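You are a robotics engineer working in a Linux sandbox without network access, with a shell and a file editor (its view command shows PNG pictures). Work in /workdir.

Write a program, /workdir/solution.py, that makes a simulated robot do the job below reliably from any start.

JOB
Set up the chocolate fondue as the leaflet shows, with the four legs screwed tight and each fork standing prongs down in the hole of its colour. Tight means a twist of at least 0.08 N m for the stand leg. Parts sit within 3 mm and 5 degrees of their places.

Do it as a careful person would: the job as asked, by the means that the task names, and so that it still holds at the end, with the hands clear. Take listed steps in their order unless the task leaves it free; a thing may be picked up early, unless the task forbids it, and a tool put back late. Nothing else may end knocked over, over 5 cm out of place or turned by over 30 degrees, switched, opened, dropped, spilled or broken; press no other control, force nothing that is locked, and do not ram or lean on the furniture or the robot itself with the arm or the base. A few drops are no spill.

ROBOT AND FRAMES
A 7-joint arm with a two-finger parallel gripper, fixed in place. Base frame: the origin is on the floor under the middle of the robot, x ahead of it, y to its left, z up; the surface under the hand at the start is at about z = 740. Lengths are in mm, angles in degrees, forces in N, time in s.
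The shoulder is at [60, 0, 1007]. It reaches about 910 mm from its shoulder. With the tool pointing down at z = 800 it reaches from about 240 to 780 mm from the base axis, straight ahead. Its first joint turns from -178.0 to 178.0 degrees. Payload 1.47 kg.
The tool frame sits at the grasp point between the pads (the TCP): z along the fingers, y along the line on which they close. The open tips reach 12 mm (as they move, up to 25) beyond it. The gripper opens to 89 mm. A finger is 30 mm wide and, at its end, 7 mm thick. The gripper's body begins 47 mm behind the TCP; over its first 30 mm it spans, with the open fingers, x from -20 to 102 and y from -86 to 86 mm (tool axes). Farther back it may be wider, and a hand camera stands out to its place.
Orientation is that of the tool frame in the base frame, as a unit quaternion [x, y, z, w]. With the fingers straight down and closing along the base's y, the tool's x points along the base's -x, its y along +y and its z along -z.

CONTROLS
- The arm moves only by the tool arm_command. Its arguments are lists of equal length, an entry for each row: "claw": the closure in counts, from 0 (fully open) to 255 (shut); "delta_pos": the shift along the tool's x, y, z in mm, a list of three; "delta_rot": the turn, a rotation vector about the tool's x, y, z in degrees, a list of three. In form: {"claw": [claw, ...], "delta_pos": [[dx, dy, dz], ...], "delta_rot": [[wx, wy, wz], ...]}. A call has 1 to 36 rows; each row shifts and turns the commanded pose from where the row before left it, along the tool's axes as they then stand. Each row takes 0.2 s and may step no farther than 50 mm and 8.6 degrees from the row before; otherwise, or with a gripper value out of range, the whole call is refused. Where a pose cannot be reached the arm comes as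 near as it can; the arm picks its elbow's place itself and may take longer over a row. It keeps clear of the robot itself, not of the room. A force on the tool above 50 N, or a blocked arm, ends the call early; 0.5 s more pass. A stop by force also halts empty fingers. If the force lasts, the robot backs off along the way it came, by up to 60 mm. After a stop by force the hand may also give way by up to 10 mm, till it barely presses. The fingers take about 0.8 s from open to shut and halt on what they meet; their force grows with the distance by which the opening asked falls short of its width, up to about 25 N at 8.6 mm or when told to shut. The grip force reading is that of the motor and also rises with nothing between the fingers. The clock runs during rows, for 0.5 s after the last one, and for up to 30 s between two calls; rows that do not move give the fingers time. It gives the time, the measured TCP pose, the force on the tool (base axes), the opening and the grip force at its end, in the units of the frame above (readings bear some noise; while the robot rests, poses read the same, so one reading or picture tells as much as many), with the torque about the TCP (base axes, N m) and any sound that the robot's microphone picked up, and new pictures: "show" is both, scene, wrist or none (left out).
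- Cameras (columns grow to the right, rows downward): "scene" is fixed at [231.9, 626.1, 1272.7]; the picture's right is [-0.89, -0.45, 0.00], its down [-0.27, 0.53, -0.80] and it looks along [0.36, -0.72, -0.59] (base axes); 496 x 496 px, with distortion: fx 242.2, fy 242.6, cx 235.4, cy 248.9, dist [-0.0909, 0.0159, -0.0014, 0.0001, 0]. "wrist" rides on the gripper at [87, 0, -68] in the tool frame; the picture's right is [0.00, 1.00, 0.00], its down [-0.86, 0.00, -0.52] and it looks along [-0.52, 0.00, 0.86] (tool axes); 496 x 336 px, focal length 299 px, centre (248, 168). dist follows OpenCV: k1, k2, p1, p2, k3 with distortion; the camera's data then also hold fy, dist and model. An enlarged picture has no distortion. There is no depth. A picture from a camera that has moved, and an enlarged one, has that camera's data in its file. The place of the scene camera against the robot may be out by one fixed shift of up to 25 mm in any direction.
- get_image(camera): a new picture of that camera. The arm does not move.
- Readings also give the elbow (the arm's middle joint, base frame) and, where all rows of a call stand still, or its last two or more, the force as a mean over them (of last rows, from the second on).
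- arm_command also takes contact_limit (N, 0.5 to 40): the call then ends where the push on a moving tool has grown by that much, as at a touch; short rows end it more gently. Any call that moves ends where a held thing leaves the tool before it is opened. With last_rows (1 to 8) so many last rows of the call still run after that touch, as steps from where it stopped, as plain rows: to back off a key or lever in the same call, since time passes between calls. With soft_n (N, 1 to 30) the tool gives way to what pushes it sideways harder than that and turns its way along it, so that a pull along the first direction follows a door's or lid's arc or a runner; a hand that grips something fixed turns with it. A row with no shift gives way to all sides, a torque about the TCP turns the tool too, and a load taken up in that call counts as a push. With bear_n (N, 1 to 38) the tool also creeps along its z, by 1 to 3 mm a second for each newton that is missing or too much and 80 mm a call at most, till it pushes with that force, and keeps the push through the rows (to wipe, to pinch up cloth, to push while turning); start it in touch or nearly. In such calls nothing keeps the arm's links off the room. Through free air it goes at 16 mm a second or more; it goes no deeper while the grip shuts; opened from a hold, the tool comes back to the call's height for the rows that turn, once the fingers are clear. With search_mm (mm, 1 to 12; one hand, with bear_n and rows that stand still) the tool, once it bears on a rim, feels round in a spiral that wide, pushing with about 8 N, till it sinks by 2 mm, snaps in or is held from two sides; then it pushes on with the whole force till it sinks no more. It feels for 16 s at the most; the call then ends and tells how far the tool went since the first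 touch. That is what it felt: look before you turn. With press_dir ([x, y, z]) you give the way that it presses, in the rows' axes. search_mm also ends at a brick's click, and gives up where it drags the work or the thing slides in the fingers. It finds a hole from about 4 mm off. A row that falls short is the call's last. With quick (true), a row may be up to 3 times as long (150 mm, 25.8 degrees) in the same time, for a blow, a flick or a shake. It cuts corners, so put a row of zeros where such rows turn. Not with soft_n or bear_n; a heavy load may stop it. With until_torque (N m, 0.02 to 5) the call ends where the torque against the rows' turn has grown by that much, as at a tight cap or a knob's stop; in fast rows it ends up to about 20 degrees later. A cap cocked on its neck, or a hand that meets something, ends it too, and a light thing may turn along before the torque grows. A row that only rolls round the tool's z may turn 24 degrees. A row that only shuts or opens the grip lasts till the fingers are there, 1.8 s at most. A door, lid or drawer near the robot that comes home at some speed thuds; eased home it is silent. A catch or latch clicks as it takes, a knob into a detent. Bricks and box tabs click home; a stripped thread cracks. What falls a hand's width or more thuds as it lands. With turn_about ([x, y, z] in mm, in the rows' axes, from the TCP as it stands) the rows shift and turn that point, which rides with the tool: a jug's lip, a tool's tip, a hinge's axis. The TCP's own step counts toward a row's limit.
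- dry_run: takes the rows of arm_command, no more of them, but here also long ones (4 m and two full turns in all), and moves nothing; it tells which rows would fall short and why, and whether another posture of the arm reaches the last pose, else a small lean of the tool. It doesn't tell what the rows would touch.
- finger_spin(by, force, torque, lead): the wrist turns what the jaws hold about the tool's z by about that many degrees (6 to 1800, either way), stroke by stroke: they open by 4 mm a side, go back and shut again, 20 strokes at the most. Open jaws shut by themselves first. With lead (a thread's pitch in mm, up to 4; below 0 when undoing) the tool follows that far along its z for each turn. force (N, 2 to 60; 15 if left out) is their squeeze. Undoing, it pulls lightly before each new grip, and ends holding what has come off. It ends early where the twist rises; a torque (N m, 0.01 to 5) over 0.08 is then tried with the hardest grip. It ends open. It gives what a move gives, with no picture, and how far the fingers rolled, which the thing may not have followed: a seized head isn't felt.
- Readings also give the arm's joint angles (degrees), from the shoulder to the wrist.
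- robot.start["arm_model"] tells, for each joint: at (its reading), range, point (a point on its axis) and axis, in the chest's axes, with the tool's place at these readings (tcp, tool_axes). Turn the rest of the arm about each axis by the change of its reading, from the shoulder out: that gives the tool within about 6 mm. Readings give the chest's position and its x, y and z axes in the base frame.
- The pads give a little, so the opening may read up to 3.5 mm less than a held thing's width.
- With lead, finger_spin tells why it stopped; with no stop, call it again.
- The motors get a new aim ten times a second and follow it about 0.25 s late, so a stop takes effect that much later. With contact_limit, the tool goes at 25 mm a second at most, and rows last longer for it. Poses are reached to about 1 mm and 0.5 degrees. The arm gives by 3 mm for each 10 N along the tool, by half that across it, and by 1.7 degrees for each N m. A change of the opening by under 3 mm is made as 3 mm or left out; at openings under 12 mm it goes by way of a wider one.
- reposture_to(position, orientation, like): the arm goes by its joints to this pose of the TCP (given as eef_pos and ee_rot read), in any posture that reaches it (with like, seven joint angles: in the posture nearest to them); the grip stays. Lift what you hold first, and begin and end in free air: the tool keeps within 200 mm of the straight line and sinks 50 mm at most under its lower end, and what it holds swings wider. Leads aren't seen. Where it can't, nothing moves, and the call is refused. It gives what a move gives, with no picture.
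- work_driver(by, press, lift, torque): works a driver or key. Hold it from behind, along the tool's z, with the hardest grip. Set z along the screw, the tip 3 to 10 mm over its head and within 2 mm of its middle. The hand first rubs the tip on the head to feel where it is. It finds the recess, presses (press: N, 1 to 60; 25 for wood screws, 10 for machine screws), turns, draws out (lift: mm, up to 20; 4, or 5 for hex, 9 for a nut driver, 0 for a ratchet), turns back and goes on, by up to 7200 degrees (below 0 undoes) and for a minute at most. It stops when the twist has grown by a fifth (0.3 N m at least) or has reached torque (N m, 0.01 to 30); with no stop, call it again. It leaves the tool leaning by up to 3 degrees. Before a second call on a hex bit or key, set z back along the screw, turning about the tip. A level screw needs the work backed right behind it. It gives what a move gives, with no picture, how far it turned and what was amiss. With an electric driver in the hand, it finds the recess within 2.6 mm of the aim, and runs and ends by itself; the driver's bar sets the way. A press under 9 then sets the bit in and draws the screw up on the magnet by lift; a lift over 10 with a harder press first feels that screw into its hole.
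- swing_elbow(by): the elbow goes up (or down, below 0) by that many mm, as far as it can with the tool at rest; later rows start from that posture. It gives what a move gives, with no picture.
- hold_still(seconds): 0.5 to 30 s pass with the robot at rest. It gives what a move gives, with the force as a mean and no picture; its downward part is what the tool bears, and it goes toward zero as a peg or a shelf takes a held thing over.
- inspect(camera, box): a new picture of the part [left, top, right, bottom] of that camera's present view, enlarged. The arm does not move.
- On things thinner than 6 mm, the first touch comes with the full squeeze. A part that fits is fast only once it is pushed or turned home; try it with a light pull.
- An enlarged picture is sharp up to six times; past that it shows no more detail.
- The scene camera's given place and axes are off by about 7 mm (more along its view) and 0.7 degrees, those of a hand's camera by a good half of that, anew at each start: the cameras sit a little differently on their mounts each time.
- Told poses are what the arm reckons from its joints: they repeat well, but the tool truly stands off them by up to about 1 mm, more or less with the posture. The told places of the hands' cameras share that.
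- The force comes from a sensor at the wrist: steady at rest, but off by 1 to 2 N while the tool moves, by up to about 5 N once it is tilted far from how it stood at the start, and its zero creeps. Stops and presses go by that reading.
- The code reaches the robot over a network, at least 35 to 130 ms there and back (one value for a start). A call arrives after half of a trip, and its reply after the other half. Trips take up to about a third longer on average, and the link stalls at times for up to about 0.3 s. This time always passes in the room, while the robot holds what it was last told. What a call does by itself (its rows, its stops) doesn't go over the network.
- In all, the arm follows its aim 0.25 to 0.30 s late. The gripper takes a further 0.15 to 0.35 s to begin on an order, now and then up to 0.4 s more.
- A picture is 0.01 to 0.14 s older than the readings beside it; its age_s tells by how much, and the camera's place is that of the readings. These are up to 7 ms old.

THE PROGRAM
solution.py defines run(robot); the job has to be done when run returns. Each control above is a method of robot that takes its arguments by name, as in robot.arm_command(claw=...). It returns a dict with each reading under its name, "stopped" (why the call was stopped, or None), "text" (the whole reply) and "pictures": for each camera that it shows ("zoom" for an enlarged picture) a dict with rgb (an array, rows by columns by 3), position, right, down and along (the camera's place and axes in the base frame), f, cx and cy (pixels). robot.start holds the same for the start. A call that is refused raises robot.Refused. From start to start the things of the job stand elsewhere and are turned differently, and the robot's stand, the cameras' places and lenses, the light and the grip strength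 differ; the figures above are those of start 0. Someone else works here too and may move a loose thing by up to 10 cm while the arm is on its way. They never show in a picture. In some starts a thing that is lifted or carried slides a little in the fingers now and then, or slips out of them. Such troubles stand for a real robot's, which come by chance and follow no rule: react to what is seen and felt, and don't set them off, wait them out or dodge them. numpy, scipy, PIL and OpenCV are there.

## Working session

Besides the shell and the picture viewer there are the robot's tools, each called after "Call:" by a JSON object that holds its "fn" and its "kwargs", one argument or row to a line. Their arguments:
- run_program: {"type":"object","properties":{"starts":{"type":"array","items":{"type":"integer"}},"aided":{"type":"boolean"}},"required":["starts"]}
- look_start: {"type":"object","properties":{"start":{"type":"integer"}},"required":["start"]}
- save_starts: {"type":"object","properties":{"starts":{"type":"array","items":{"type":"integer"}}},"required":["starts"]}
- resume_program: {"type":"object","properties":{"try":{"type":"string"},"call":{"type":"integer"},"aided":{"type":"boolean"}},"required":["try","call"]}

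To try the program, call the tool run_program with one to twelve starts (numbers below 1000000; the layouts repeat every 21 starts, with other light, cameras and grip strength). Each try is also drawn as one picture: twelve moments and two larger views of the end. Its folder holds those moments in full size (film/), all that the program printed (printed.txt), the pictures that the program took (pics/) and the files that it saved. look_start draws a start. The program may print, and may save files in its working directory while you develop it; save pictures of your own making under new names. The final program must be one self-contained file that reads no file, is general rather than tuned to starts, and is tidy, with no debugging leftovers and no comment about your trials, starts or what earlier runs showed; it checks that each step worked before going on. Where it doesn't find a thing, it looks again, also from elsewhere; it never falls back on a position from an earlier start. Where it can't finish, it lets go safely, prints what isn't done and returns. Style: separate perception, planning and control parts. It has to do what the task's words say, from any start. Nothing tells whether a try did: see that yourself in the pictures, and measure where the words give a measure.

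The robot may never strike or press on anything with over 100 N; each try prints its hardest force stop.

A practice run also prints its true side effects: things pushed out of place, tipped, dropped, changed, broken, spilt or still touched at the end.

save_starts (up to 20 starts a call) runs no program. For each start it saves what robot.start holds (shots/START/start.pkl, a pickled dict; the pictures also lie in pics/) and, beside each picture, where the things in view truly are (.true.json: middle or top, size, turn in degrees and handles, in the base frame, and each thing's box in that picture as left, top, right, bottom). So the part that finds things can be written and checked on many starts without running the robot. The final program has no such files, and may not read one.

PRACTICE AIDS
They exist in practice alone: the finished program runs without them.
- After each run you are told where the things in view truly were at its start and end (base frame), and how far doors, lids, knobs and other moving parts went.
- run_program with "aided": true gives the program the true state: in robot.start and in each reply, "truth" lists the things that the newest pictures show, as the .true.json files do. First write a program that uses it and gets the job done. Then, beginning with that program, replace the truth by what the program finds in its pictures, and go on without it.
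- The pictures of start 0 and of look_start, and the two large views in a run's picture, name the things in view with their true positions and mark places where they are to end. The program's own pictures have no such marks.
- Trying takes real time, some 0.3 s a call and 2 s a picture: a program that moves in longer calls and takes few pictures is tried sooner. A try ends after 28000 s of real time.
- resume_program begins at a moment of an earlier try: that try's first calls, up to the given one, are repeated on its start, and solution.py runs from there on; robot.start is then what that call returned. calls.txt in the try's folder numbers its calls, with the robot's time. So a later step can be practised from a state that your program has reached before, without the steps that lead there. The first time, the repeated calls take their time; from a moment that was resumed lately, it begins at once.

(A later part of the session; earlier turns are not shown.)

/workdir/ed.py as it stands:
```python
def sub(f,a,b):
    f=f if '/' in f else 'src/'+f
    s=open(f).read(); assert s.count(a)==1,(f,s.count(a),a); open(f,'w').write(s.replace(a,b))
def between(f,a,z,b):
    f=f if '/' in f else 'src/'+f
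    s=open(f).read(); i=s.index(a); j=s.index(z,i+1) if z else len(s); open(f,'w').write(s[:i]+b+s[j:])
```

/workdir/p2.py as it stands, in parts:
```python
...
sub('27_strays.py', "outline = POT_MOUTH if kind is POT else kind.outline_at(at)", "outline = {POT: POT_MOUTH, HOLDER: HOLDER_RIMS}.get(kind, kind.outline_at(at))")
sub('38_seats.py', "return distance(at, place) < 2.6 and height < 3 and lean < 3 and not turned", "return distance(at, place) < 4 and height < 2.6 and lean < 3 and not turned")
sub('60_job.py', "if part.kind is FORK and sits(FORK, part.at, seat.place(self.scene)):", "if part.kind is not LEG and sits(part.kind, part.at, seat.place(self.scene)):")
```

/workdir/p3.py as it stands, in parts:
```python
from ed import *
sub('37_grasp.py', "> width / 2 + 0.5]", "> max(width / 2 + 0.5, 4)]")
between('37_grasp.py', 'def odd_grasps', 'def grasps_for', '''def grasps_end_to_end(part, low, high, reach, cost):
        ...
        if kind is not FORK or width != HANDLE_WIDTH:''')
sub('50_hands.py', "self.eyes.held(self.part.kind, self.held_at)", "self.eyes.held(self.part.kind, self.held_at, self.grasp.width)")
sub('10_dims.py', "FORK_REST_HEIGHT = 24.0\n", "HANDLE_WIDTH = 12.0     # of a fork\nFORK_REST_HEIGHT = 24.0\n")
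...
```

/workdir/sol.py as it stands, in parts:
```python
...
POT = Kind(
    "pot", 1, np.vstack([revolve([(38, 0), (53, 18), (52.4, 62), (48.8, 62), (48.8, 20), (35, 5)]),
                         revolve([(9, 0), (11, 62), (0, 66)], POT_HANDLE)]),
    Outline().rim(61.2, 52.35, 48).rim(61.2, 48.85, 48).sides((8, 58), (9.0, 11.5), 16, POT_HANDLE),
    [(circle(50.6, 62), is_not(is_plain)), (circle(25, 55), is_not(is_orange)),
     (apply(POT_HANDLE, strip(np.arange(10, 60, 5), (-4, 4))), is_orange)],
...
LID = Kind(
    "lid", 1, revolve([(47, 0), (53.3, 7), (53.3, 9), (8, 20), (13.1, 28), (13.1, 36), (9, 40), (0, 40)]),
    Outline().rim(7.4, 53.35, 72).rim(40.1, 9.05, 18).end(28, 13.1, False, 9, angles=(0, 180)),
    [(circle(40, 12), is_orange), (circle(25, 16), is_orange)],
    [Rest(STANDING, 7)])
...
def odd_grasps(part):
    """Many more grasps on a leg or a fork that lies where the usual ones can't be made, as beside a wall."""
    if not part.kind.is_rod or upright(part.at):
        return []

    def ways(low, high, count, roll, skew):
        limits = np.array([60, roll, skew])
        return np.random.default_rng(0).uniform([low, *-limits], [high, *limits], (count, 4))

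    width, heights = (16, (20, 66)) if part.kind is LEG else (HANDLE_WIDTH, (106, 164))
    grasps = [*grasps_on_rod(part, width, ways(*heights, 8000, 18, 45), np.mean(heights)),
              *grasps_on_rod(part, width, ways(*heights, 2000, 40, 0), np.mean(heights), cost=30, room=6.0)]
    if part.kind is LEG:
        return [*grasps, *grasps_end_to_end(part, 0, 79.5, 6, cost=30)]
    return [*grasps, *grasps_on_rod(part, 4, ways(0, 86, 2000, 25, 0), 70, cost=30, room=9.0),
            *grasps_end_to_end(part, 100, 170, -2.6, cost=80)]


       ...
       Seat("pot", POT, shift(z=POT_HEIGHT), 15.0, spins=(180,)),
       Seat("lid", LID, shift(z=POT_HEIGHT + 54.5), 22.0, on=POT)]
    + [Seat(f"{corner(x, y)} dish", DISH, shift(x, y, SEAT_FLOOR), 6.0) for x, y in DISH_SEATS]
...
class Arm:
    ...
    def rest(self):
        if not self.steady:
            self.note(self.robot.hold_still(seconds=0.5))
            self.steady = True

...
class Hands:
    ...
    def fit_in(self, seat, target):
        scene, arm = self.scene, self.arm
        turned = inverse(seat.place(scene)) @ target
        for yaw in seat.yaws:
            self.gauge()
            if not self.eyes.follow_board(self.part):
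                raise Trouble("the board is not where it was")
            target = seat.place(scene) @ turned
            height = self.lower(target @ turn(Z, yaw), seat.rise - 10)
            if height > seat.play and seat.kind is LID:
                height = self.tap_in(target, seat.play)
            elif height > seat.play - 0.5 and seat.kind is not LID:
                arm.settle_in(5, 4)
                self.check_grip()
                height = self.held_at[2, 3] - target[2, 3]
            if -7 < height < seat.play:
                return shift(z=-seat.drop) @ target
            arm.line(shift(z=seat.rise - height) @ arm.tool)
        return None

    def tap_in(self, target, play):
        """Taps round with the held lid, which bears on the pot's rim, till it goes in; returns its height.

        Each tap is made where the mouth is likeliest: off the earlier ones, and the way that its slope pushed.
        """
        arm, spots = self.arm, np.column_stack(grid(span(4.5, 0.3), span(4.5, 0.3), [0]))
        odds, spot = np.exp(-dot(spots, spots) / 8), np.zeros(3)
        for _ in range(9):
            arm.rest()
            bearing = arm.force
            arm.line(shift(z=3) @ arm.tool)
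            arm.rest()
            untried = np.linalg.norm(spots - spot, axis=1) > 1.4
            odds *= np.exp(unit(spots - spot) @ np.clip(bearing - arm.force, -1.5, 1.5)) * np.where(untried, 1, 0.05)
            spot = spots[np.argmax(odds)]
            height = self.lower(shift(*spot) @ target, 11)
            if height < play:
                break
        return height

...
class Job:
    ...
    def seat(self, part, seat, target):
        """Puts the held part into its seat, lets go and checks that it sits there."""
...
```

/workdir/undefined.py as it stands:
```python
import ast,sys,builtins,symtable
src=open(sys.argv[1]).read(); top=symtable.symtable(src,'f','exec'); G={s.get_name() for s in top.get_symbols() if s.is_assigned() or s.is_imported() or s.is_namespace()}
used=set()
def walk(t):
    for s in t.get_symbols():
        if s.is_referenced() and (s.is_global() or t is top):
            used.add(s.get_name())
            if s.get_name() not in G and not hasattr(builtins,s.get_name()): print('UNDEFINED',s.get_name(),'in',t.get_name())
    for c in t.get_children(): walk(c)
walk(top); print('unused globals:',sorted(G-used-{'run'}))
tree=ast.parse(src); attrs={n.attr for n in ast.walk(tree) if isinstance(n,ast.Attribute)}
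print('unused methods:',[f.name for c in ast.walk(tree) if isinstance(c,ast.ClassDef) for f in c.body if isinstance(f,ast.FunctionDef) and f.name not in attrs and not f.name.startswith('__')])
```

Call:
{"fn": "run_program", "kwargs": {
  "starts": [2013,2014,2015,2016,2017,2018,2019,2020,2021,2022,2023,2024],
  "aided": true
}}

```text
start 2013: the program ran to its end; ended at 550 s after 324 calls; force stops 0; side effects: none; picture: runs/027_start2013/film.png
truly, at the start (base frame, mm): fondue board middle [635.0, 80.0, 782.0], turned -90.0 degrees; tea light holder middle [378.0, 221.0, 748.0], turned 112.0 degrees; tea light middle [376.0, 435.0, 749.0], turned 74.0 degrees; pot ring middle [500.0, -190.0, 747.0], turned -70.0 degrees; fondue pot middle [665.0, -218.0, 771.0], turned 0.0 degrees; fondue pot lid middle [413.0, -12.0, 760.0], turned -108.0 degrees; dipping dish middle [473.0, 175.0, 756.0], turned -61.0 degrees; dipping dish middle [426.0, 326.0, 756.0], turned 119.0 degrees; dipping dish middle [411.0, 567.0, 756.0], turned -83.0 degrees; dipping dish middle [697.0, 558.0, 756.0], turned 71.0 degrees; fondue fork middle [643.0, 368.0, 764.0], turned -97.0 degrees; fondue fork middle [656.0, 481.0, 764.0], turned -97.0 degrees; fondue fork middle [634.0, 292.0, 764.0], turned -97.0 degrees; fondue fork middle [647.0, 406.0, 764.0], turned -97.0 degrees; fondue fork middle [638.0, 330.0, 764.0], turned -97.0 degrees; fondue fork middle [651.0, 443.0, 764.0], turned -97.0 degrees
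truly, at the end (base frame, mm): fondue board middle [635.0, 80.0, 782.0], turned -90.0 degrees; tea light holder middle [378.0, 221.0, 748.0], turned 112.0 degrees; tea light middle [376.0, 435.0, 749.0], turned 74.0 degrees; pot ring middle [500.0, -190.0, 747.0], turned -70.0 degrees; fondue pot middle [665.0, -218.0, 771.0], turned 0.0 degrees; fondue pot lid middle [413.0, -12.0, 760.0], turned -108.0 degrees; dipping dish middle [473.0, 175.0, 756.0], turned -61.0 degrees; dipping dish middle [426.0, 326.0, 756.0], turned 119.0 degrees; dipping dish middle [411.0, 567.0, 756.0], turned -83.0 degrees; dipping dish middle [697.0, 558.0, 756.0], turned 71.0 degrees; fondue fork middle [643.0, 368.0, 764.0], turned -97.0 degrees; fondue fork middle [656.0, 481.0, 764.0], turned -97.0 degrees; fondue fork middle [706.0, 162.0, 849.0], turned -49.0 degrees; fondue fork middle [647.0, 406.0, 764.0], turned -97.0 degrees; fondue fork middle [638.0, 330.0, 764.0], turned -97.0 degrees; fondue fork middle [651.0, 443.0, 764.0], turned -97.0 degrees

start 2014: the program ran to its end; ended at 516 s after 354 calls; force stops 0; side effects: none; picture: runs/027_start2014/film.png
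truly, at the start (base frame, mm): fondue board middle [500.0, 403.0, 782.0], turned -45.0 degrees; tea light holder middle [326.0, 222.0, 748.0], turned 96.0 degrees; tea light middle [366.0, 142.0, 749.0], turned -137.0 degrees; pot ring middle [606.0, 121.0, 747.0], turned -30.0 degrees; fondue pot middle [725.0, 236.0, 771.0], turned 43.0 degrees; fondue pot lid middle [462.0, 188.0, 760.0], turned -135.0 degrees; dipping dish middle [326.0, 368.0, 756.0], turned 116.0 degrees; dipping dish middle [67.0, 548.0, 756.0], turned -158.0 degrees; dipping dish middle [117.0, 452.0, 756.0], turned 27.0 degrees; dipping dish middle [248.0, 313.0, 756.0], turned 89.0 degrees; fondue fork middle [288.0, 624.0, 764.0], turned -47.0 degrees; fondue fork middle [209.0, 707.0, 764.0], turned -47.0 degrees; fondue fork middle [340.0, 569.0, 764.0], turned -47.0 degrees; fondue fork middle [262.0, 652.0, 764.0], turned -47.0 degrees; fondue fork middle [314.0, 597.0, 764.0], turned -47.0 degrees; fondue fork middle [235.0, 680.0, 764.0], turned -47.0 degrees
truly, at the end (base frame, mm): fondue board middle [500.0, 403.0, 782.0], turned -45.0 degrees; tea light holder middle [500.0, 404.0, 764.0], turned 96.0 degrees; tea light middle [366.0, 142.0, 749.0], turned -137.0 degrees; pot ring middle [606.0, 121.0, 747.0], turned -30.0 degrees; fondue pot middle [724.0, 235.0, 771.0], turned 44.0 degrees; fondue pot lid middle [452.0, 204.0, 760.0], turned -138.0 degrees; dipping dish middle [326.0, 368.0, 756.0], turned 116.0 degrees; dipping dish middle [67.0, 548.0, 756.0], turned -158.0 degrees; dipping dish middle [117.0, 452.0, 756.0], turned 27.0 degrees; dipping dish middle [248.0, 313.0, 756.0], turned 89.0 degrees; fondue fork middle [288.0, 625.0, 764.0], turned -47.0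 degrees; fondue fork middle [209.0, 707.0, 764.0], turned -47.0 degrees; fondue fork middle [488.0, 514.0, 849.0], turned -93.0 degrees; fondue fork middle [261.0, 652.0, 764.0], turned -47.0 degrees; fondue fork middle [314.0, 597.0, 764.0], turned -47.0 degrees; fondue fork middle [235.0, 680.0, 764.0], turned -47.0 degrees

start 2015: the program ran to its end; ended at 490 s after 294 calls; force stops 0; side effects: none; picture: runs/027_start2015/film.png
truly, at the start (base frame, mm): fondue board middle [506.0, 416.0, 782.0], turned -44.0 degrees; tea light holder middle [305.0, 386.0, 748.0], turned -144.0 degrees; tea light middle [251.0, 293.0, 749.0], turned 176.0 degrees; pot ring middle [490.0, 100.0, 747.0], turned -136.0 degrees; fondue pot middle [692.0, 179.0, 771.0], turned 37.0 degrees; fondue pot lid middle [377.0, 248.0, 760.0], turned 71.0 degrees; dipping dish middle [182.0, 365.0, 756.0], turned 21.0 degrees; dipping dish middle [226.0, 461.0, 756.0], turned -146.0 degrees; dipping dish middle [65.0, 567.0, 756.0], turned -123.0 degrees; dipping dish middle [116.0, 470.0, 756.0], turned 58.0 degrees; fondue fork middle [277.0, 602.0, 764.0], turned -45.0 degrees; fondue fork middle [197.0, 683.0, 764.0], turned -45.0 degrees; fondue fork middle [330.0, 548.0, 764.0], turned -45.0 degrees; fondue fork middle [250.0, 629.0, 764.0], turned -45.0 degrees; fondue fork middle [303.0, 575.0, 764.0], turned -45.0 degrees; fondue fork middle [223.0, 656.0, 764.0], turned -45.0 degrees
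truly, at the end (base frame, mm): fondue board middle [506.0, 416.0, 782.0], turned -44.0 degrees; tea light holder middle [305.0, 386.0, 748.0], turned -144.0 degrees; tea light middle [251.0, 293.0, 749.0], turned 176.0 degrees; pot ring middle [490.0, 100.0, 747.0], turned -136.0 degrees; fondue pot middle [692.0, 179.0, 771.0], turned 37.0 degrees; fondue pot lid middle [377.0, 248.0, 760.0], turned 71.0 degrees; dipping dish middle [182.0, 365.0, 756.0], turned 21.0 degrees; dipping dish middle [226.0, 461.0, 756.0], turned -146.0 degrees; dipping dish middle [65.0, 567.0, 756.0], turned -123.0 degrees; dipping dish middle [116.0, 470.0, 756.0], turned 58.0 degrees; fondue fork middle [277.0, 602.0, 764.0], turned -45.0 degrees; fondue fork middle [197.0, 683.0, 764.0], turned -45.0 degrees; fondue fork middle [496.0, 524.0, 849.0], turned -36.0 degrees; fondue fork middle [621.0, 410.0, 849.0], turned -92.0 degrees; fondue fork middle [643.0, 386.0, 849.0], turned 25.0 degrees; fondue fork middle [223.0, 656.0, 764.0], turned -45.0 degrees

start 2016: the program ran to its end; ended at 547 s after 321 calls; force stops 0; side effects: none; picture: runs/027_start2016/film.png
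truly, at the start (base frame, mm): fondue board middle [635.0, -20.0, 782.0], turned -90.0 degrees; tea light holder middle [471.0, 9.0, 748.0], turned 108.0 degrees; tea light middle [447.0, 95.0, 749.0], turned 156.0 degrees; pot ring middle [458.0, -300.0, 747.0], turned -59.0 degrees; fondue pot middle [665.0, -318.0, 771.0], turned 0.0 degrees; fondue pot lid middle [415.0, -127.0, 760.0], turned 171.0 degrees; dipping dish middle [371.0, 141.0, 756.0], turned 14.0 degrees; dipping dish middle [386.0, 432.0, 756.0], turned 86.0 degrees; dipping dish middle [492.0, 262.0, 756.0], turned -96.0 degrees; dipping dish middle [494.0, 344.0, 756.0], turned 156.0 degrees; fondue fork middle [656.0, 272.0, 764.0], turned -92.0 degrees; fondue fork middle [659.0, 386.0, 764.0], turned -92.0 degrees; fondue fork middle [653.0, 196.0, 764.0], turned -92.0 degrees; fondue fork middle [657.0, 310.0, 764.0], turned -92.0 degrees; fondue fork middle [654.0, 234.0, 764.0], turned -92.0 degrees; fondue fork middle [658.0, 348.0, 764.0], turned -92.0 degrees
truly, at the end (base frame, mm): fondue board middle [635.0, -20.0, 782.0], turned -90.0 degrees; tea light holder middle [471.0, 9.0, 748.0], turned 108.0 degrees; tea light middle [447.0, 95.0, 749.0], turned 156.0 degrees; pot ring middle [458.0, -300.0, 747.0], turned -59.0 degrees; fondue pot middle [665.0, -318.0, 771.0], turned 0.0 degrees; fondue pot lid middle [415.0, -127.0, 760.0], turned 171.0 degrees; dipping dish middle [371.0, 141.0, 756.0], turned 14.0 degrees; dipping dish middle [386.0, 432.0, 756.0], turned 86.0 degrees; dipping dish middle [492.0, 262.0, 756.0], turned -96.0 degrees; dipping dish middle [494.0, 344.0, 756.0], turned 156.0 degrees; fondue fork middle [656.0, 272.0, 764.0], turned -92.0 degrees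; fondue fork middle [659.0, 386.0, 764.0], turned -92.0 degrees; fondue fork middle [711.0, 62.0, 849.0], turned -120.0 degrees; fondue fork middle [710.0, -102.0, 849.0], turned -34.0 degrees; fondue fork middle [654.0, 234.0, 764.0], turned -92.0 degrees; fondue fork middle [443.0, 290.0, 746.0], turned 177.0 degrees

start 2017: the program ran to its end; ended at 618 s after 429 calls; force stops 0; side effects: none; picture: runs/027_start2017/film.png
truly, at the start (base frame, mm): fondue board middle [538.0, 344.0, 782.0], turned -46.0 degrees; tea light holder middle [357.0, 166.0, 748.0], turned 67.0 degrees; tea light middle [270.0, 250.0, 749.0], turned 145.0 degrees; pot ring middle [591.0, -7.0, 747.0], turned 36.0 degrees; fondue pot middle [799.0, 185.0, 771.0], turned 140.0 degrees; fondue pot lid middle [477.0, 128.0, 760.0], turned -54.0 degrees; dipping dish middle [375.0, 274.0, 756.0], turned -170.0 degrees; dipping dish middle [312.0, 342.0, 756.0], turned 36.0 degrees; dipping dish middle [223.0, 470.0, 756.0], turned 80.0 degrees; dipping dish middle [102.0, 461.0, 756.0], turned 131.0 degrees; fondue fork middle [341.0, 555.0, 764.0], turned -43.0 degrees; fondue fork middle [257.0, 633.0, 764.0], turned -43.0 degrees; fondue fork middle [397.0, 504.0, 764.0], turned -43.0 degrees; fondue fork middle [313.0, 581.0, 764.0], turned -43.0 degrees; fondue fork middle [369.0, 530.0, 764.0], turned -43.0 degrees; fondue fork middle [285.0, 607.0, 764.0], turned -43.0 degrees
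truly, at the end (base frame, mm): fondue board middle [538.0, 344.0, 782.0], turned -46.0 degrees; tea light holder middle [538.0, 344.0, 764.0], turned 67.0 degrees; tea light middle [270.0, 250.0, 749.0], turned 145.0 degrees; pot ring middle [591.0, -7.0, 747.0], turned 36.0 degrees; fondue pot middle [794.0, 181.0, 771.0], turned 138.0 degrees; fondue pot lid middle [477.0, 128.0, 760.0], turned -55.0 degrees; dipping dish middle [375.0, 274.0, 756.0], turned -170.0 degrees; dipping dish middle [312.0, 342.0, 756.0], turned 36.0 degrees; dipping dish middle [223.0, 470.0, 756.0], turned 80.0 degrees; dipping dish middle [102.0, 461.0, 756.0], turned 131.0 degrees; fondue fork middle [341.0, 555.0, 764.0], turned -43.0 degrees; fondue fork middle [257.0, 633.0, 764.0], turned -43.0 degrees; fondue fork middle [397.0, 504.0, 764.0], turned -43.0 degrees; fondue fork middle [313.0, 581.0, 764.0], turned -43.0 degrees; fondue fork middle [369.0, 530.0, 764.0], turned -43.0 degrees; fondue fork middle [285.0, 607.0, 764.0], turned -43.0 degrees

start 2018: the program ran to its end; ended at 549 s after 342 calls; force stops 0; side effects: none; picture: runs/027_start2018/film.png
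truly, at the start (base frame, mm): fondue board middle [654.0, 31.0, 782.0], turned -91.0 degrees; tea light holder middle [379.0, 26.0, 748.0], turned 50.0 degrees; tea light middle [493.0, 223.0, 749.0], turned 105.0 degrees; pot ring middle [404.0, -263.0, 747.0], turned -110.0 degrees; fondue pot middle [691.0, -259.0, 771.0], turned 130.0 degrees; fondue pot lid middle [423.0, -98.0, 760.0], turned -174.0 degrees; dipping dish middle [360.0, 358.0, 756.0], turned 139.0 degrees; dipping dish middle [469.0, 42.0, 756.0], turned -47.0 degrees; dipping dish middle [455.0, 302.0, 756.0], turned 165.0 degrees; dipping dish middle [428.0, 515.0, 756.0], turned -96.0 degrees; fondue fork middle [637.0, 354.0, 764.0], turned -84.0 degrees; fondue fork middle [626.0, 468.0, 764.0], turned -84.0 degrees; fondue fork middle [645.0, 278.0, 764.0], turned -84.0 degrees; fondue fork middle [634.0, 392.0, 764.0], turned -84.0 degrees; fondue fork middle [641.0, 316.0, 764.0], turned -84.0 degrees; fondue fork middle [630.0, 430.0, 764.0], turned -84.0 degrees
truly, at the end (base frame, mm): fondue board middle [654.0, 31.0, 782.0], turned -91.0 degrees; tea light holder middle [379.0, 26.0, 748.0], turned 50.0 degrees; tea light middle [493.0, 223.0, 749.0], turned 105.0 degrees; pot ring middle [404.0, -263.0, 747.0], turned -110.0 degrees; fondue pot middle [691.0, -259.0, 771.0], turned 130.0 degrees; fondue pot lid middle [423.0, -98.0, 760.0], turned -174.0 degrees; dipping dish middle [360.0, 358.0, 756.0], turned 139.0 degrees; dipping dish middle [469.0, 42.0, 756.0], turned -47.0 degrees; dipping dish middle [455.0, 302.0, 756.0], turned 165.0 degrees; dipping dish middle [428.0, 515.0, 756.0], turned -96.0 degrees; fondue fork middle [637.0, 354.0, 764.0], turned -84.0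 degrees; fondue fork middle [729.0, 146.0, 849.0], turned -157.0 degrees; fondue fork middle [730.0, 112.0, 849.0], turned -135.0 degrees; fondue fork middle [724.0, -57.0, 849.0], turned -32.0 degrees; fondue fork middle [724.0, -91.0, 849.0], turned -16.0 degrees; fondue fork middle [723.0, -124.0, 849.0], turned -49.0 degrees

start 2019: the program ran to its end; ended at 481 s after 263 calls; force stops 0; side effects: none; picture: runs/027_start2019/film.png
truly, at the start (base frame, mm): fondue board middle [633.0, 187.0, 782.0], turned -92.0 degrees; tea light holder middle [482.0, 188.0, 748.0], turned -167.0 degrees; tea light middle [375.0, 215.0, 749.0], turned -68.0 degrees; pot ring middle [407.0, -135.0, 747.0], turned 12.0 degrees; fondue pot middle [745.0, -117.0, 771.0], turned -65.0 degrees; fondue pot lid middle [443.0, 49.0, 760.0], turned -165.0 degrees; dipping dish middle [480.0, 310.0, 756.0], turned 143.0 degrees; dipping dish middle [383.0, 368.0, 756.0], turned 179.0 degrees; dipping dish middle [371.0, 485.0, 756.0], turned 168.0 degrees; dipping dish middle [693.0, 539.0, 756.0], turned 107.0 degrees; fondue fork middle [546.0, 499.0, 764.0], turned -79.0 degrees; fondue fork middle [524.0, 611.0, 764.0], turned -79.0 degrees; fondue fork middle [560.0, 425.0, 764.0], turned -79.0 degrees; fondue fork middle [538.0, 537.0, 764.0], turned -79.0 degrees; fondue fork middle [553.0, 462.0, 764.0], turned -79.0 degrees; fondue fork middle [531.0, 574.0, 764.0], turned -79.0 degrees
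truly, at the end (base frame, mm): fondue board middle [633.0, 187.0, 782.0], turned -91.0 degrees; tea light holder middle [482.0, 188.0, 748.0], turned -167.0 degrees; tea light middle [375.0, 215.0, 749.0], turned -68.0 degrees; pot ring middle [407.0, -135.0, 747.0], turned 12.0 degrees; fondue pot middle [745.0, -117.0, 771.0], turned -65.0 degrees; fondue pot lid middle [443.0, 49.0, 760.0], turned -165.0 degrees; dipping dish middle [480.0, 310.0, 756.0], turned 143.0 degrees; dipping dish middle [383.0, 368.0, 756.0], turned 179.0 degrees; dipping dish middle [371.0, 485.0, 756.0], turned 168.0 degrees; dipping dish middle [693.0, 539.0, 756.0], turned 107.0 degrees; fondue fork middle [546.0, 499.0, 764.0], turned -79.0 degrees; fondue fork middle [524.0, 611.0, 764.0], turned -79.0 degrees; fondue fork middle [705.0, 268.0, 849.0], turned -68.0 degrees; fondue fork middle [701.0, 103.0, 849.0], turned -141.0 degrees; fondue fork middle [701.0, 64.0, 849.0], turned -5.0 degrees; fondue fork middle [531.0, 574.0, 764.0], turned -79.0 degrees

start 2020: the program ran to its end; ended at 474 s after 284 calls; force stops 0; side effects: none; picture: runs/027_start2020/film.png
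truly, at the start (base frame, mm): fondue board middle [498.0, 400.0, 782.0], turned -45.0 degrees; tea light holder middle [336.0, 182.0, 748.0], turned -144.0 degrees; tea light middle [306.0, 361.0, 749.0], turned -124.0 degrees; pot ring middle [593.0, 118.0, 747.0], turned -55.0 degrees; fondue pot middle [805.0, 249.0, 771.0], turned 78.0 degrees; fondue pot lid middle [467.0, 191.0, 760.0], turned -135.0 degrees; dipping dish middle [205.0, 384.0, 756.0], turned 120.0 degrees; dipping dish middle [365.0, 301.0, 756.0], turned 148.0 degrees; dipping dish middle [189.0, 482.0, 756.0], turned -51.0 degrees; dipping dish middle [75.0, 481.0, 756.0], turned 144.0 degrees; fondue fork middle [287.0, 627.0, 764.0], turned -49.0 degrees; fondue fork middle [212.0, 713.0, 764.0], turned -49.0 degrees; fondue fork middle [337.0, 569.0, 764.0], turned -49.0 degrees; fondue fork middle [262.0, 655.0, 764.0], turned -49.0 degrees; fondue fork middle [312.0, 598.0, 764.0], turned -49.0 degrees; fondue fork middle [237.0, 684.0, 764.0], turned -49.0 degrees
truly, at the end (base frame, mm): fondue board middle [498.0, 400.0, 782.0], turned -45.0 degrees; tea light holder middle [499.0, 400.0, 764.0], turned -130.0 degrees; tea light middle [306.0, 361.0, 749.0], turned -124.0 degrees; pot ring middle [593.0, 118.0, 747.0], turned -55.0 degrees; fondue pot middle [803.0, 250.0, 771.0], turned 76.0 degrees; fondue pot lid middle [432.0, 193.0, 760.0], turned -138.0 degrees; dipping dish middle [205.0, 384.0, 756.0], turned 120.0 degrees; dipping dish middle [365.0, 301.0, 756.0], turned 148.0 degrees; dipping dish middle [189.0, 482.0, 756.0], turned -51.0 degrees; dipping dish middle [75.0, 481.0, 756.0], turned 144.0 degrees; fondue fork middle [287.0, 627.0, 764.0], turned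 -49.0 degrees; fondue fork middle [212.0, 713.0, 764.0], turned -49.0 degrees; fondue fork middle [337.0, 569.0, 764.0], turned -49.0 degrees; fondue fork middle [262.0, 655.0, 764.0], turned -49.0 degrees; fondue fork middle [312.0, 598.0, 764.0], turned -49.0 degrees; fondue fork middle [237.0, 684.0, 764.0], turned -49.0 degrees

start 2021: the program ran to its end; ended at 523 s after 337 calls; force stops 0; side effects: none; picture: runs/027_start2021/film.png
truly, at the start (base frame, mm): fondue board middle [417.0, 506.0, 782.0], turned -46.0 degrees; tea light holder middle [345.0, 386.0, 748.0], turned -45.0 degrees; tea light middle [66.0, 446.0, 749.0], turned 144.0 degrees; pot ring middle [425.0, 160.0, 747.0], turned 126.0 degrees; fondue pot middle [627.0, 317.0, 771.0], turned 36.0 degrees; fondue pot lid middle [294.0, 241.0, 760.0], turned 136.0 degrees; dipping dish middle [200.0, 382.0, 756.0], turned 77.0 degrees; dipping dish middle [-99.0, 637.0, 756.0], turned 6.0 degrees; dipping dish middle [97.0, 525.0, 756.0], turned -153.0 degrees; dipping dish middle [-1.0, 576.0, 756.0], turned 141.0 degrees; fondue fork middle [161.0, 666.0, 764.0], turned -50.0 degrees; fondue fork middle [87.0, 753.0, 764.0], turned -50.0 degrees; fondue fork middle [210.0, 608.0, 764.0], turned -50.0 degrees; fondue fork middle [136.0, 695.0, 764.0], turned -50.0 degrees; fondue fork middle [185.0, 637.0, 764.0], turned -50.0 degrees; fondue fork middle [112.0, 724.0, 764.0], turned -50.0 degrees
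truly, at the end (base frame, mm): fondue board middle [417.0, 506.0, 782.0], turned -46.0 degrees; tea light holder middle [345.0, 386.0, 748.0], turned -45.0 degrees; tea light middle [66.0, 446.0, 749.0], turned 144.0 degrees; pot ring middle [425.0, 160.0, 747.0], turned 126.0 degrees; fondue pot middle [627.0, 317.0, 771.0], turned 36.0 degrees; fondue pot lid middle [294.0, 241.0, 760.0], turned 136.0 degrees; dipping dish middle [200.0, 382.0, 756.0], turned 77.0 degrees; dipping dish middle [-99.0, 637.0, 756.0], turned 6.0 degrees; dipping dish middle [97.0, 525.0, 756.0], turned -153.0 degrees; dipping dish middle [-1.0, 576.0, 756.0], turned 141.0 degrees; fondue fork middle [161.0, 666.0, 764.0], turned -50.0 degrees; fondue fork middle [87.0, 753.0, 764.0], turned -50.0 degrees; fondue fork middle [413.0, 621.0, 849.0], turned -18.0 degrees; fondue fork middle [524.0, 496.0, 849.0], turned -93.0 degrees; fondue fork middle [553.0, 473.0, 849.0], turned -54.0 degrees; fondue fork middle [573.0, 450.0, 849.0], turned 10.0 degrees

start 2022: the program ran to its end; ended at 533 s after 314 calls; force stops 0; side effects: none; picture: runs/027_start2022/film.png
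truly, at the start (base frame, mm): fondue board middle [463.0, 435.0, 782.0], turned -45.0 degrees; tea light holder middle [308.0, 395.0, 748.0], turned 54.0 degrees; tea light middle [154.0, 349.0, 749.0], turned 102.0 degrees; pot ring middle [530.0, 92.0, 747.0], turned 53.0 degrees; fondue pot middle [755.0, 316.0, 771.0], turned 15.0 degrees; fondue pot lid middle [385.0, 204.0, 760.0], turned -133.0 degrees; dipping dish middle [34.0, 495.0, 756.0], turned 77.0 degrees; dipping dish middle [175.0, 475.0, 756.0], turned -58.0 degrees; dipping dish middle [270.0, 303.0, 756.0], turned -178.0 degrees; dipping dish middle [-26.0, 582.0, 756.0], turned -93.0 degrees; fondue fork middle [214.0, 620.0, 764.0], turned -31.0 degrees; fondue fork middle [116.0, 679.0, 764.0], turned -31.0 degrees; fondue fork middle [279.0, 580.0, 764.0], turned -31.0 degrees; fondue fork middle [181.0, 639.0, 764.0], turned -31.0 degrees; fondue fork middle [246.0, 600.0, 764.0], turned -31.0 degrees; fondue fork middle [149.0, 659.0, 764.0], turned -31.0 degrees
truly, at the end (base frame, mm): fondue board middle [463.0, 435.0, 782.0], turned -45.0 degrees; tea light holder middle [308.0, 395.0, 748.0], turned 54.0 degrees; tea light middle [154.0, 349.0, 749.0], turned 102.0 degrees; pot ring middle [530.0, 92.0, 747.0], turned 53.0 degrees; fondue pot middle [755.0, 316.0, 771.0], turned 15.0 degrees; fondue pot lid middle [385.0, 204.0, 760.0], turned -133.0 degrees; dipping dish middle [34.0, 495.0, 756.0], turned 77.0 degrees; dipping dish middle [175.0, 475.0, 756.0], turned -58.0 degrees; dipping dish middle [270.0, 303.0, 756.0], turned -178.0 degrees; dipping dish middle [-26.0, 582.0, 756.0], turned -93.0 degrees; fondue fork middle [214.0, 620.0, 764.0], turned -31.0 degrees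; fondue fork middle [116.0, 679.0, 764.0], turned -31.0 degrees; fondue fork middle [455.0, 543.0, 849.0], turned -2.0 degrees; fondue fork middle [571.0, 427.0, 849.0], turned -92.0 degrees; fondue fork middle [597.0, 400.0, 849.0], turned -16.0 degrees; fondue fork middle [621.0, 382.0, 849.0], turned 26.0 degrees

start 2023: the program ran to its end; ended at 538 s after 351 calls; force stops 0; side effects: none; picture: runs/027_start2023/film.png
truly, at the start (base frame, mm): fondue board middle [648.0, 91.0, 782.0], turned -89.0 degrees; tea light holder middle [416.0, 130.0, 748.0], turned -67.0 degrees; tea light middle [509.0, 125.0, 749.0], turned -56.0 degrees; pot ring middle [477.0, -199.0, 747.0], turned 180.0 degrees; fondue pot middle [689.0, -206.0, 771.0], turned 156.0 degrees; fondue pot lid middle [441.0, -1.0, 760.0], turned 148.0 degrees; dipping dish middle [419.0, 420.0, 756.0], turned 19.0 degrees; dipping dish middle [509.0, 227.0, 756.0], turned -79.0 degrees; dipping dish middle [400.0, 226.0, 756.0], turned -109.0 degrees; dipping dish middle [497.0, 505.0, 756.0], turned 95.0 degrees; fondue fork middle [633.0, 400.0, 764.0], turned -90.0 degrees; fondue fork middle [632.0, 514.0, 764.0], turned -90.0 degrees; fondue fork middle [634.0, 324.0, 764.0], turned -90.0 degrees; fondue fork middle [633.0, 438.0, 764.0], turned -90.0 degrees; fondue fork middle [634.0, 362.0, 764.0], turned -90.0 degrees; fondue fork middle [633.0, 476.0, 764.0], turned -90.0 degrees
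truly, at the end (base frame, mm): fondue board middle [648.0, 91.0, 782.0], turned -89.0 degrees; tea light holder middle [648.0, 91.0, 764.0], turned -81.0 degrees; tea light middle [509.0, 125.0, 749.0], turned -56.0 degrees; pot ring middle [477.0, -199.0, 747.0], turned 180.0 degrees; fondue pot middle [688.0, -206.0, 771.0], turned 157.0 degrees; fondue pot lid middle [460.0, -22.0, 760.0], turned 145.0 degrees; dipping dish middle [419.0, 420.0, 756.0], turned 19.0 degrees; dipping dish middle [509.0, 227.0, 756.0], turned -79.0 degrees; dipping dish middle [400.0, 226.0, 756.0], turned -109.0 degrees; dipping dish middle [497.0, 505.0, 756.0], turned 95.0 degrees; fondue fork middle [633.0, 400.0, 764.0], turned -90.0 degrees; fondue fork middle [632.0, 514.0, 764.0], turned -90.0 degrees; fondue fork middle [722.0, 179.0, 849.0], turned -137.0 degrees; fondue fork middle [633.0, 438.0, 764.0], turned -90.0 degrees; fondue fork middle [634.0, 362.0, 764.0], turned -90.0 degrees; fondue fork middle [633.0, 476.0, 764.0], turned -90.0 degrees

start 2024: the program ran to its end; ended at 504 s after 316 calls; force stops 0; side effects: none; picture: runs/027_start2024/film.png
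truly, at the start (base frame, mm): fondue board middle [461.0, 453.0, 782.0], turned -47.0 degrees; tea light holder middle [370.0, 317.0, 748.0], turned 164.0 degrees; tea light middle [299.0, 356.0, 749.0], turned 26.0 degrees; pot ring middle [546.0, 139.0, 747.0], turned -37.0 degrees; fondue pot middle [674.0, 274.0, 771.0], turned 44.0 degrees; fondue pot lid middle [431.0, 226.0, 760.0], turned -135.0 degrees; dipping dish middle [251.0, 452.0, 756.0], turned -35.0 degrees; dipping dish middle [104.0, 610.0, 756.0], turned 115.0 degrees; dipping dish middle [162.0, 521.0, 756.0], turned -89.0 degrees; dipping dish middle [-4.0, 545.0, 756.0], turned -96.0 degrees; fondue fork middle [252.0, 666.0, 764.0], turned -46.0 degrees; fondue fork middle [174.0, 748.0, 764.0], turned -46.0 degrees; fondue fork middle [305.0, 611.0, 764.0], turned -46.0 degrees; fondue fork middle [226.0, 693.0, 764.0], turned -46.0 degrees; fondue fork middle [279.0, 638.0, 764.0], turned -46.0 degrees; fondue fork middle [200.0, 721.0, 764.0], turned -46.0 degrees
truly, at the end (base frame, mm): fondue board middle [462.0, 453.0, 782.0], turned -47.0 degrees; tea light holder middle [370.0, 317.0, 748.0], turned 164.0 degrees; tea light middle [299.0, 356.0, 749.0], turned 26.0 degrees; pot ring middle [546.0, 139.0, 747.0], turned -37.0 degrees; fondue pot middle [674.0, 274.0, 771.0], turned 44.0 degrees; fondue pot lid middle [431.0, 226.0, 760.0], turned -135.0 degrees; dipping dish middle [251.0, 452.0, 756.0], turned -35.0 degrees; dipping dish middle [104.0, 610.0, 756.0], turned 115.0 degrees; dipping dish middle [162.0, 521.0, 756.0], turned -89.0 degrees; dipping dish middle [-4.0, 545.0, 756.0], turned -96.0 degrees; fondue fork middle [252.0, 666.0, 764.0], turned -46.0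 degrees; fondue fork middle [174.0, 748.0, 764.0], turned -46.0 degrees; fondue fork middle [461.0, 565.0, 849.0], turned -94.0 degrees; fondue fork middle [576.0, 441.0, 849.0], turned -93.0 degrees; fondue fork middle [594.0, 419.0, 849.0], turned 25.0 degrees; fondue fork middle [617.0, 394.0, 849.0], turned 7.0 degrees
```

```bash
cd /workdir; for d in runs/027_*; do echo "== $d"; grep "TROUBLE\|CRASH\|ODD\|LID\|HOOKBUG\|on_seat tea\|SEARCHED" $d/log.txt | sed "s/  */ /g; s/\[ /[/g; s/'//g" | cut -c1-130; done
```

```text
== runs/027_start2013
 95 184.0 ODD fork c90 w70 h135 ln0 sk0 cam+0 tilt0
 108 205.7 TROUBLE the fork is not in the grip | [attempt, <lambda>, odd, take, check_grip] [499.2 328. 775.9] w0.0
 142 257.3 SEARCHED fork [505. 378. 754.7] [502.4 382.6 745.9] tilt89 cpu 86
 142 257.3 ODD fork c70 w4 h51 ln1 sk0 cam-1 tilt2
 174 309.6 ODD OK
 174 309.6 ODD fork c95 w70 h135 ln0 sk0 cam+1 tilt0
 190 337.6 TROUBLE the fork is not in the grip | [attempt, <lambda>, odd, take, check_grip] [503.6 330.6 775.9] w0.0
 224 392.7 SEARCHED fork [502.8 380.6 754.9] [499.2 390.1 745.9] tilt90 cpu 103
 224 392.7 ODD fork c67 w4 h72 ln-7 sk0 cam-1 tilt7
 257 445.9 ODD OK
== runs/027_start2014
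 70 137.7 ODD leg NONE
 70 137.7 ODD leg c115 w79 h39 ln0 sk0 cam+0 tilt5
 103 191.1 ODD OK
 142 242.3 on_seat tea light holder [0.8 0.7 0.5] [0. 0.2 0. ] 0.74 [v016, v017] T[holder [1.3 1.8 0.2] y96.0 t0]
 169 281.0 LID offset [0. 0.]
 175 292.0 LID end 1.7 [0.1 -0.4]
 176 293.0 LID offset [-1.5 -1.3]
 186 306.0 LID end 1.8 [-0.5 -0.7]
 187 307.0 LID offset [-2. -1.6]
 193 315.9 LID end 2.0 [-1.8 -1.9]
 194 316.9 LID offset [0.7 2.9]
 262 390.8 LID end 1.8 [-2.3 0.1]
 263 391.8 LID offset [0.2 -2. ]
 273 404.5 LID end 1.9 [-0.2 -1. ]
== runs/027_start2015
== runs/027_start2016
 69 145.2 ODD fork c135 w70 h135 ln0 sk0 cam+1 tilt0
 103 210.3 ODD OK
 103 210.3 ODD fork c80 w4 h67 ln16 sk0 cam+1 tilt16
 138 266.5 ODD OK
 138 266.5 ODD fork c93 w70 h135 ln0 sk0 cam+0 tilt0
 142 274.6 ODD fork c86 w70 h135 ln0 sk0 cam+0 tilt0
 170 316.5 ODD OK
 170 316.5 ODD fork c78 w4 h66 ln-1 sk0 cam+1 tilt4
 203 369.8 ODD OK
== runs/027_start2017
 64 137.2 ODD leg c142 w79 h39 ln0 sk0 cam+0 tilt5
 95 188.3 ODD OK
 95 188.3 ODD leg NONE
 139 251.9 on_seat tea light holder [0.1 1.2 1. ] [0.3 -0. 0. ] 0.75 [v015, v016] T[holder [1.7 0.9 -0.7] y67.0 t0]
 163 290.5 LID offset [0. 0.]
 222 365.1 LID end 2.4 [-1.4 0.2]
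 223 366.1 LID offset [0.1 2. ]
 280 436.9 LID end 2.3 [-0.2 2.7]
 281 437.9 LID offset [1.3 2.2]
 299 460.8 LID end 2.3 [0.1 2. ]
 300 461.9 LID offset [-1.1 -2.8]
 368 541.0 LID end 2.1 [-4. -3.2]
 369 542.1 LID offset [0. -2.]
 410 591.6 LID end 2.2 [-4.5 -1.8]
== runs/027_start2018
== runs/027_start2019
 63 134.0 TROUBLE there is no room to take it | [attempt, <lambda>, put_aside] [696.6 -257.6 1007.4] w88.9
 69 172.7 ODD fork NONE
 69 172.7 ODD fork NONE
 69 172.7 ODD fork NONE
 69 172.7 ODD fork NONE
== runs/027_start2020
 68 146.5 ODD leg c99 w79 h39 ln0 sk0 cam+0 tilt2
 99 200.2 ODD OK
 99 200.2 ODD leg c108 w79 h39 ln0 sk0 cam+0 tilt2
 128 253.2 ODD OK
 165 305.5 on_seat tea light holder [0.9 0.8 0.2] [0.4 -0.2 0. ] 0.73 [v019, v020] T[holder [-0.4 0.5 -0.3] y-130.0 t0]
 190 344.4 LID offset [0. 0.]
 200 360.5 LID end 2.2 [-0. 0.2]
 201 361.6 LID offset [-0.8 -1.8]
 211 375.7 LID end 1.9 [-1.5 -0.9]
 212 376.7 LID offset [2.1 -1.3]
 216 384.3 LID end 2.0 [0.6 -1.3]
 217 385.4 LID offset [1.9 2.3]
 237 411.4 LID end 2.0 [0.3 3.3]
 238 412.5 LID offset [-2. -0.4]
 261 441.9 LID end 1.8 [-2.1 0.7]
== runs/027_start2021
== runs/027_start2022
 64 132.9 TROUBLE there is no room to take it | [attempt, <lambda>, put_aside] [607.5 6.6 1006.9] w88.9
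 70 170.4 ODD fork NONE
 70 170.4 ODD fork NONE
 70 170.4 ODD fork NONE
 70 170.4 ODD fork NONE
== runs/027_start2023
 63 131.1 ODD leg c101 w79 h39 ln0 sk0 cam+1 tilt2
 99 193.4 ODD OK
 99 193.4 ODD leg NONE
 140 248.9 on_seat tea light holder [0.3 0.6 1.1] [0.6 -0.1 -0. ] 0.68 [v016, v017] T[holder [-0.1 -1.2 0.7] y-81.0 t0]
 167 291.2 LID offset [0. 0.]
 174 303.6 LID end 1.4 [0.5 0.6]
 175 304.7 LID offset [-0.7 1.9]
 178 310.8 LID end 1.4 [-0.6 1.3]
 179 311.9 LID offset [-2.3 -0.9]
 189 325.6 LID end 1.5 [-2.2 -1.3]
 190 326.6 LID offset [3. -0.3]
 265 411.8 LID end 1.4 [1.7 -1.6]
 266 412.8 LID offset [0.7 1.9]
 274 424.1 LID end 1.6 [0.8 0.4]
== runs/027_start2024
```

```bash
cd /workdir && for d in runs/027_*; do grep "INJECT\| tap \|wiggle\|fork_in_hand\|STATE\|TROUBLE" $d/log.txt | awk -v d=${d: -4} '$3=="STATE"{printf "\n%s:%s ",d,$1} $3=="INJECT"{printf "I%s ",$4} $3=="tap"{printf "%s%d ",($4=="True")?"t":"F",$5} $3=="wiggle"{printf "W%s(%s) ",substr($4,1,1),NF-4} $3=="TROUBLE"{printf "!! "} $3=="fork_in_hand"{s=$0; sub(/.*fork_in_hand /,"",s); sub(/ \[.v.*/,"",s); gsub(/  */," ",s); gsub(/-?0\. /,"0 ",s); gsub(/-?0\.\]/,"0]",s); gsub(/\[ /,"[",s); gsub(/ \]/,"]",s); gsub(/\[0 0 0\]/,".",s); printf "%s ",s}'; done | cut -c1-260
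```

```text
. . 0.48 . . 0.57 !! !! 
2013:258 . . 0.07 . . 0.03 I2.5 t15 t14 F0 WT(5) t10 
2014:104 
2014:294 . . 0.29 . . 0.28 F1 WT(3) t7 
2015:67 . . 0.40 . . 0.42 I2.5 t15 t15 t14 t15 t15 t15 t15 t15 F-1 WT(3) t11 
2015:173 . . 0.27 . . 0.31 t16 t16 F-1 WT(3) t10 
2015:242 . . -0.03 . . -0.02 F0 WT(2) t9 
2016:204 [-3.1 0 -0.3] . 0.09 . . 0.15 F0 WT(3) t11 
2016:263 . . 0.22 . . 0.23 F0 WT(3) t12 
2017:96 
2018:64 . . 0.08 . . 0.06 F0 WT(3) t9 
2018:119 . . 0.28 . . 0.32 F0 WT(3) t10 
2018:177 . . 0.10 . . 0.09 F0 WT(2) t11 
2018:227 . . 0.20 . . 0.19 F-1 WT(3) t11 
2018:286 . . 0.23 . . 0.17 F0 WT(2) t10 !! 
2019:70 . . 0.42 . . 0.45 F0 WT(2) t10 
2019:118 . . 0.29 . . 0.26 F0 WT(2) t10 
2019:172 . . 0.09 . . 0.10 I-2.5 t16 t14 t16 t16 t16 t16 t16 F0 WT(3) t11 
2020:129 
2021:67 . . 0.44 . . 0.47 I-1.5 t13 F0 WT(2) t7 
2021:128 . . 0.24 . . 0.26 I-1.5 t13 F0 WT(3) t9 
2021:188 . . 0.32 . . 0.40 F-1 WT(3) t10 
2021:242 . . 0.15 . . 0.16 I-2.5 t15 t15 t15 t15 t15 t15 t15 F0 WT(3) t9 !! 
2022:71 . . -0.00 . . 0.02 F0 WT(3) t8 
2022:126 . . 0.34 . . 0.35 I-1.5 t12 F0 WT(2) t9 
2022:189 . . 0.19 . . 0.28 F0 WT(3) t8 
2022:248 [-1.5 -1.1 1.7] [0 2. 0.2] 0.72 . . 0.37 t14 t14 F-2 WT(2) t11 
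2023:100 
2023:298 . . 0.34 . . 0.40 F-1 WT(2) t12 
2024:71 . . 0.35 . . 0.34 F0 WT(3) t9 
2024:131 . . 0.30 . . 0.26 I-1.5 F0 WT(2) t10 
2024:185 . . 0.04 . . 0.06 t13 t13 t14 t15 F0 WT(2) t10 
2024:260 . . 0.19 . . 0.20 F0 WT(2) t10 
```

```bash
cd /workdir && for d in runs/027_start2014 runs/027_start2017 runs/027_start2020 runs/027_start2023; do sed -n '/LID offset/,$p' $d/log.txt | grep "LID\|lowered" | awk '$3=="LID"&&$4=="offset"{printf "\n%s %s%s%s: ",$1,$5,$6,$7} $3=="lowered"{printf "%s%s ",$4,($5=="FREE")?"F":""}' | cut -c1-100; done; echo; for d in runs/02[1245]*; do awk '$3=="STATE"&&$4=="===="{s=$5; if(s=="tea")s=$7=="holder"?"holder":"light"; if($7=="dish")s="dish"; if($7=="leg")s="leg"} $3=="lowered"{L=L" "$4} $3=="settled"{L=L" S"} $3=="plan"{L=""} $3=="on_seat"&&s!="leg"&&$4!="fork"{print s, L}' $d/log.txt; done | sort | awk '{k=$1; $1=""; a[k]=a[k] "," $0} END{for(k in a) print k, substr(a[k],1,520)}' | sed 's/,  */,/g'
```

```text
169 [0.0.]: 1.7 
176 [-1.5-1.3]: 1.8 
187 [-2.-1.6]: 2.0 
194 [0.72.9]: 8.7 8.0 8.5 6.1 5.9 1.8 
263 [0.2-2.: 1.9 1.4 

163 [0.0.]: 2.8 2.6 2.8 2.7 2.4 
223 [0.12.]: 2.6 2.8 2.6 2.6 2.3 
281 [1.32.2]: 6.8 2.3 
300 [-1.1-2.8]: 9.3 9.4 9.1 8.8 6.1 6.5 2.1 
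369 [0.-2.]: 8.5 6.4 5.6 2.2 2.7 

190 [0.0.]: 2.2 
201 [-0.8-1.8]: 1.9 
212 [2.1-1.3]: 2.0 
217 [1.92.3]: 5.5 2.0 
238 [-2.-0.4]: 6.0 1.8 1.0 

167 [0.0.]: 1.4 
175 [-0.71.9]: 1.4 
179 [-2.3-0.9]: 1.5 
190 [3.-0.3]: 8.2 8.4 8.7 8.2 6.3 7.8 1.4 
266 [0.71.9]: 1.6 0.8 

light ,-0.0,-0.0,0.0,0.1,0.3,0.3,0.4,0.6,4.6 S,4.9 S,5.3 S,5.8 S,6.1 S,7.0 S,7.1 S,7.1 S,7.3 S,7.6 S,7.7 S,9.0 S
11.8 ,S 0.2
0.4 ,
dish ,-0.0,-0.0,-0.0,-0.1,-0.1,-0.1,-0.1,-0.1,-0.1,-0.2,-0.2,-0.2,-0.2,-0.2,-0.2,-0.3,-0.3,-0.4,-0.4,-0.5,-0.5,-0.6,-0.6,-0.6,-0.6,-0.6,-0.6,-0.7,-0.7,-0.9,-1.7,0.0,0.1,0.1,0.1,0.1,0.1,0.1,0.1,0.2,0.2,0.2,0.2,0.2,0.3,0.3,0.3,0.3,0.3,0.4,0.4,0.4,0.4,0.4,0.5,0.5,0.5,0.5,0.6,0.6,0.6,0.6,0.6,0.6,0.6,0.6,0.8,0.8,0.8,0.8,0.9,0.9,0.9,1.1,1.1,1.1,1.1,1.2,1.5,10.5 S 1.4,2.1 S,2.1 S,2.5 S,3.8 S,4.1 S
lid ,0.5,0.5,0.5,0.6,1.2,3.7 S,4.1 S,4.5 S,4.7 S,5.3 S,5.4 S,5.5 S,5.5 S,5.6 S,5.7 S,5.7 S,5.8 S,5.8 S,5.9 S,6.2 S,6.2 S,6.4 S,6.6 S
0.9 ,
ring ,-0.7,0.5,0.5,0.7,2.1 S,2.8 S,3.3 S,3.5 S,5.0 S,5.1 S 7.6 S,5.4 S,7.1 S,9.2 S
pot ,-0.2,-0.2,-1.5,0.2,0.5,0.9,10.8 S,11.5 S,11.7 S,12.5 S,9.1 S,9.4 S,9.6 S,9.6 S,9.9 S
6.7 ,S
holder ,-0.0,-0.3,-2.1,0.0,0.3,0.3,0.4,0.4,0.5,0.5,0.6,0.6,0.7,0.8,1.8,2.5 S,2.9 S,3.0 S,3.3 S,3.4 S,3.5 S,3.7 S,3.7 S,3.9 S,4.3 S
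0.3 ,
```

```bash
cd /workdir && cat > p5.py <<'EOF'
from ed import *
sub('37_grasp.py', "100, 170, -2.6, cost=80", "100, 170, -1.2, cost=80")
sub('38_seats.py', "22.0, on=POT)]", "22.0, on=POT, play=3.2)]")
sub('50_hands.py', '''            if height > seat.play and seat.kind is LID:
                height = self.tap_in(target, seat.play)
            elif height > seat.play - 0.5 and seat.kind is not LID:
''', '''            if seat.kind is LID:
                height = self.tap_in(target, height, seat.play)
            elif height > seat.play - 0.5:
''')
sub('50_hands.py', '''    def tap_in(self, target, play):
        """Taps round with the held lid, which bears on the pot's rim, till it goes in; returns its height.''', '''    def tap_in(self, target, height, play):
        """Taps round with the held lid, which bears at this height, till it is in the pot's mouth; returns its height.''')
sub('50_hands.py', '''        for _ in range(9):
            arm.rest()
''', '''        for _ in range(10):
            if height < play:
                break
            arm.rest()
''')
sub('50_hands.py', '''@ target, 11)
            if height < play:
                break
''', '''@ target, 11)
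''')
EOF
python3 p5.py; python3 build.py dev e6; python3 undefined.py sol.py; sed -n '/def fit_in/,/def stick_in/p' sol.py; df -h /workdir | tail -1; du -sh runs
```

```text
unused globals: ['corner']
unused methods: []
    def fit_in(self, seat, target):
        scene, arm = self.scene, self.arm
        turned = inverse(seat.place(scene)) @ target
        for yaw in seat.yaws:
            self.gauge()
            if not self.eyes.follow_board(self.part):
                raise Trouble("the board is not where it was")
            target = seat.place(scene) @ turned
            height = self.lower(target @ turn(Z, yaw), seat.rise - 10)
            if seat.kind is LID:
                height = self.tap_in(target, height, seat.play)
            elif height > seat.play - 0.5:
                arm.settle_in(5, 4)
                self.check_grip()
                height = self.held_at[2, 3] - target[2, 3]
            if -7 < height < seat.play:
                return shift(z=-seat.drop) @ target
            arm.line(shift(z=seat.rise - height) @ arm.tool)
        return None

    def tap_in(self, target, height, play):
        """Taps round with the held lid, which bears at this height, till it is in the pot's mouth; returns its height.

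        Each tap is made where the mouth is likeliest: off the earlier ones, and the way that its slope pushed.
        """
        arm, spots = self.arm, np.column_stack(grid(span(4.5, 0.3), span(4.5, 0.3), [0]))
        odds, spot = np.exp(-dot(spots, spots) / 8), np.zeros(3)
        for _ in range(10):
            if height < play:
                break
            arm.rest()
            bearing = arm.force
            arm.line(shift(z=3) @ arm.tool)
            arm.rest()
            untried = np.linalg.norm(spots - spot, axis=1) > 1.4
            odds *= np.exp(unit(spots - spot) @ np.clip(bearing - arm.force, -1.5, 1.5)) * np.where(untried, 1, 0.05)
            spot = spots[np.argmax(odds)]
            height = self.lower(shift(*spot) @ target, 11)
        return height

    def stick_in(self, seat, target):
/dev/vda        252G   18G   64G  23% /
17G	runs
```

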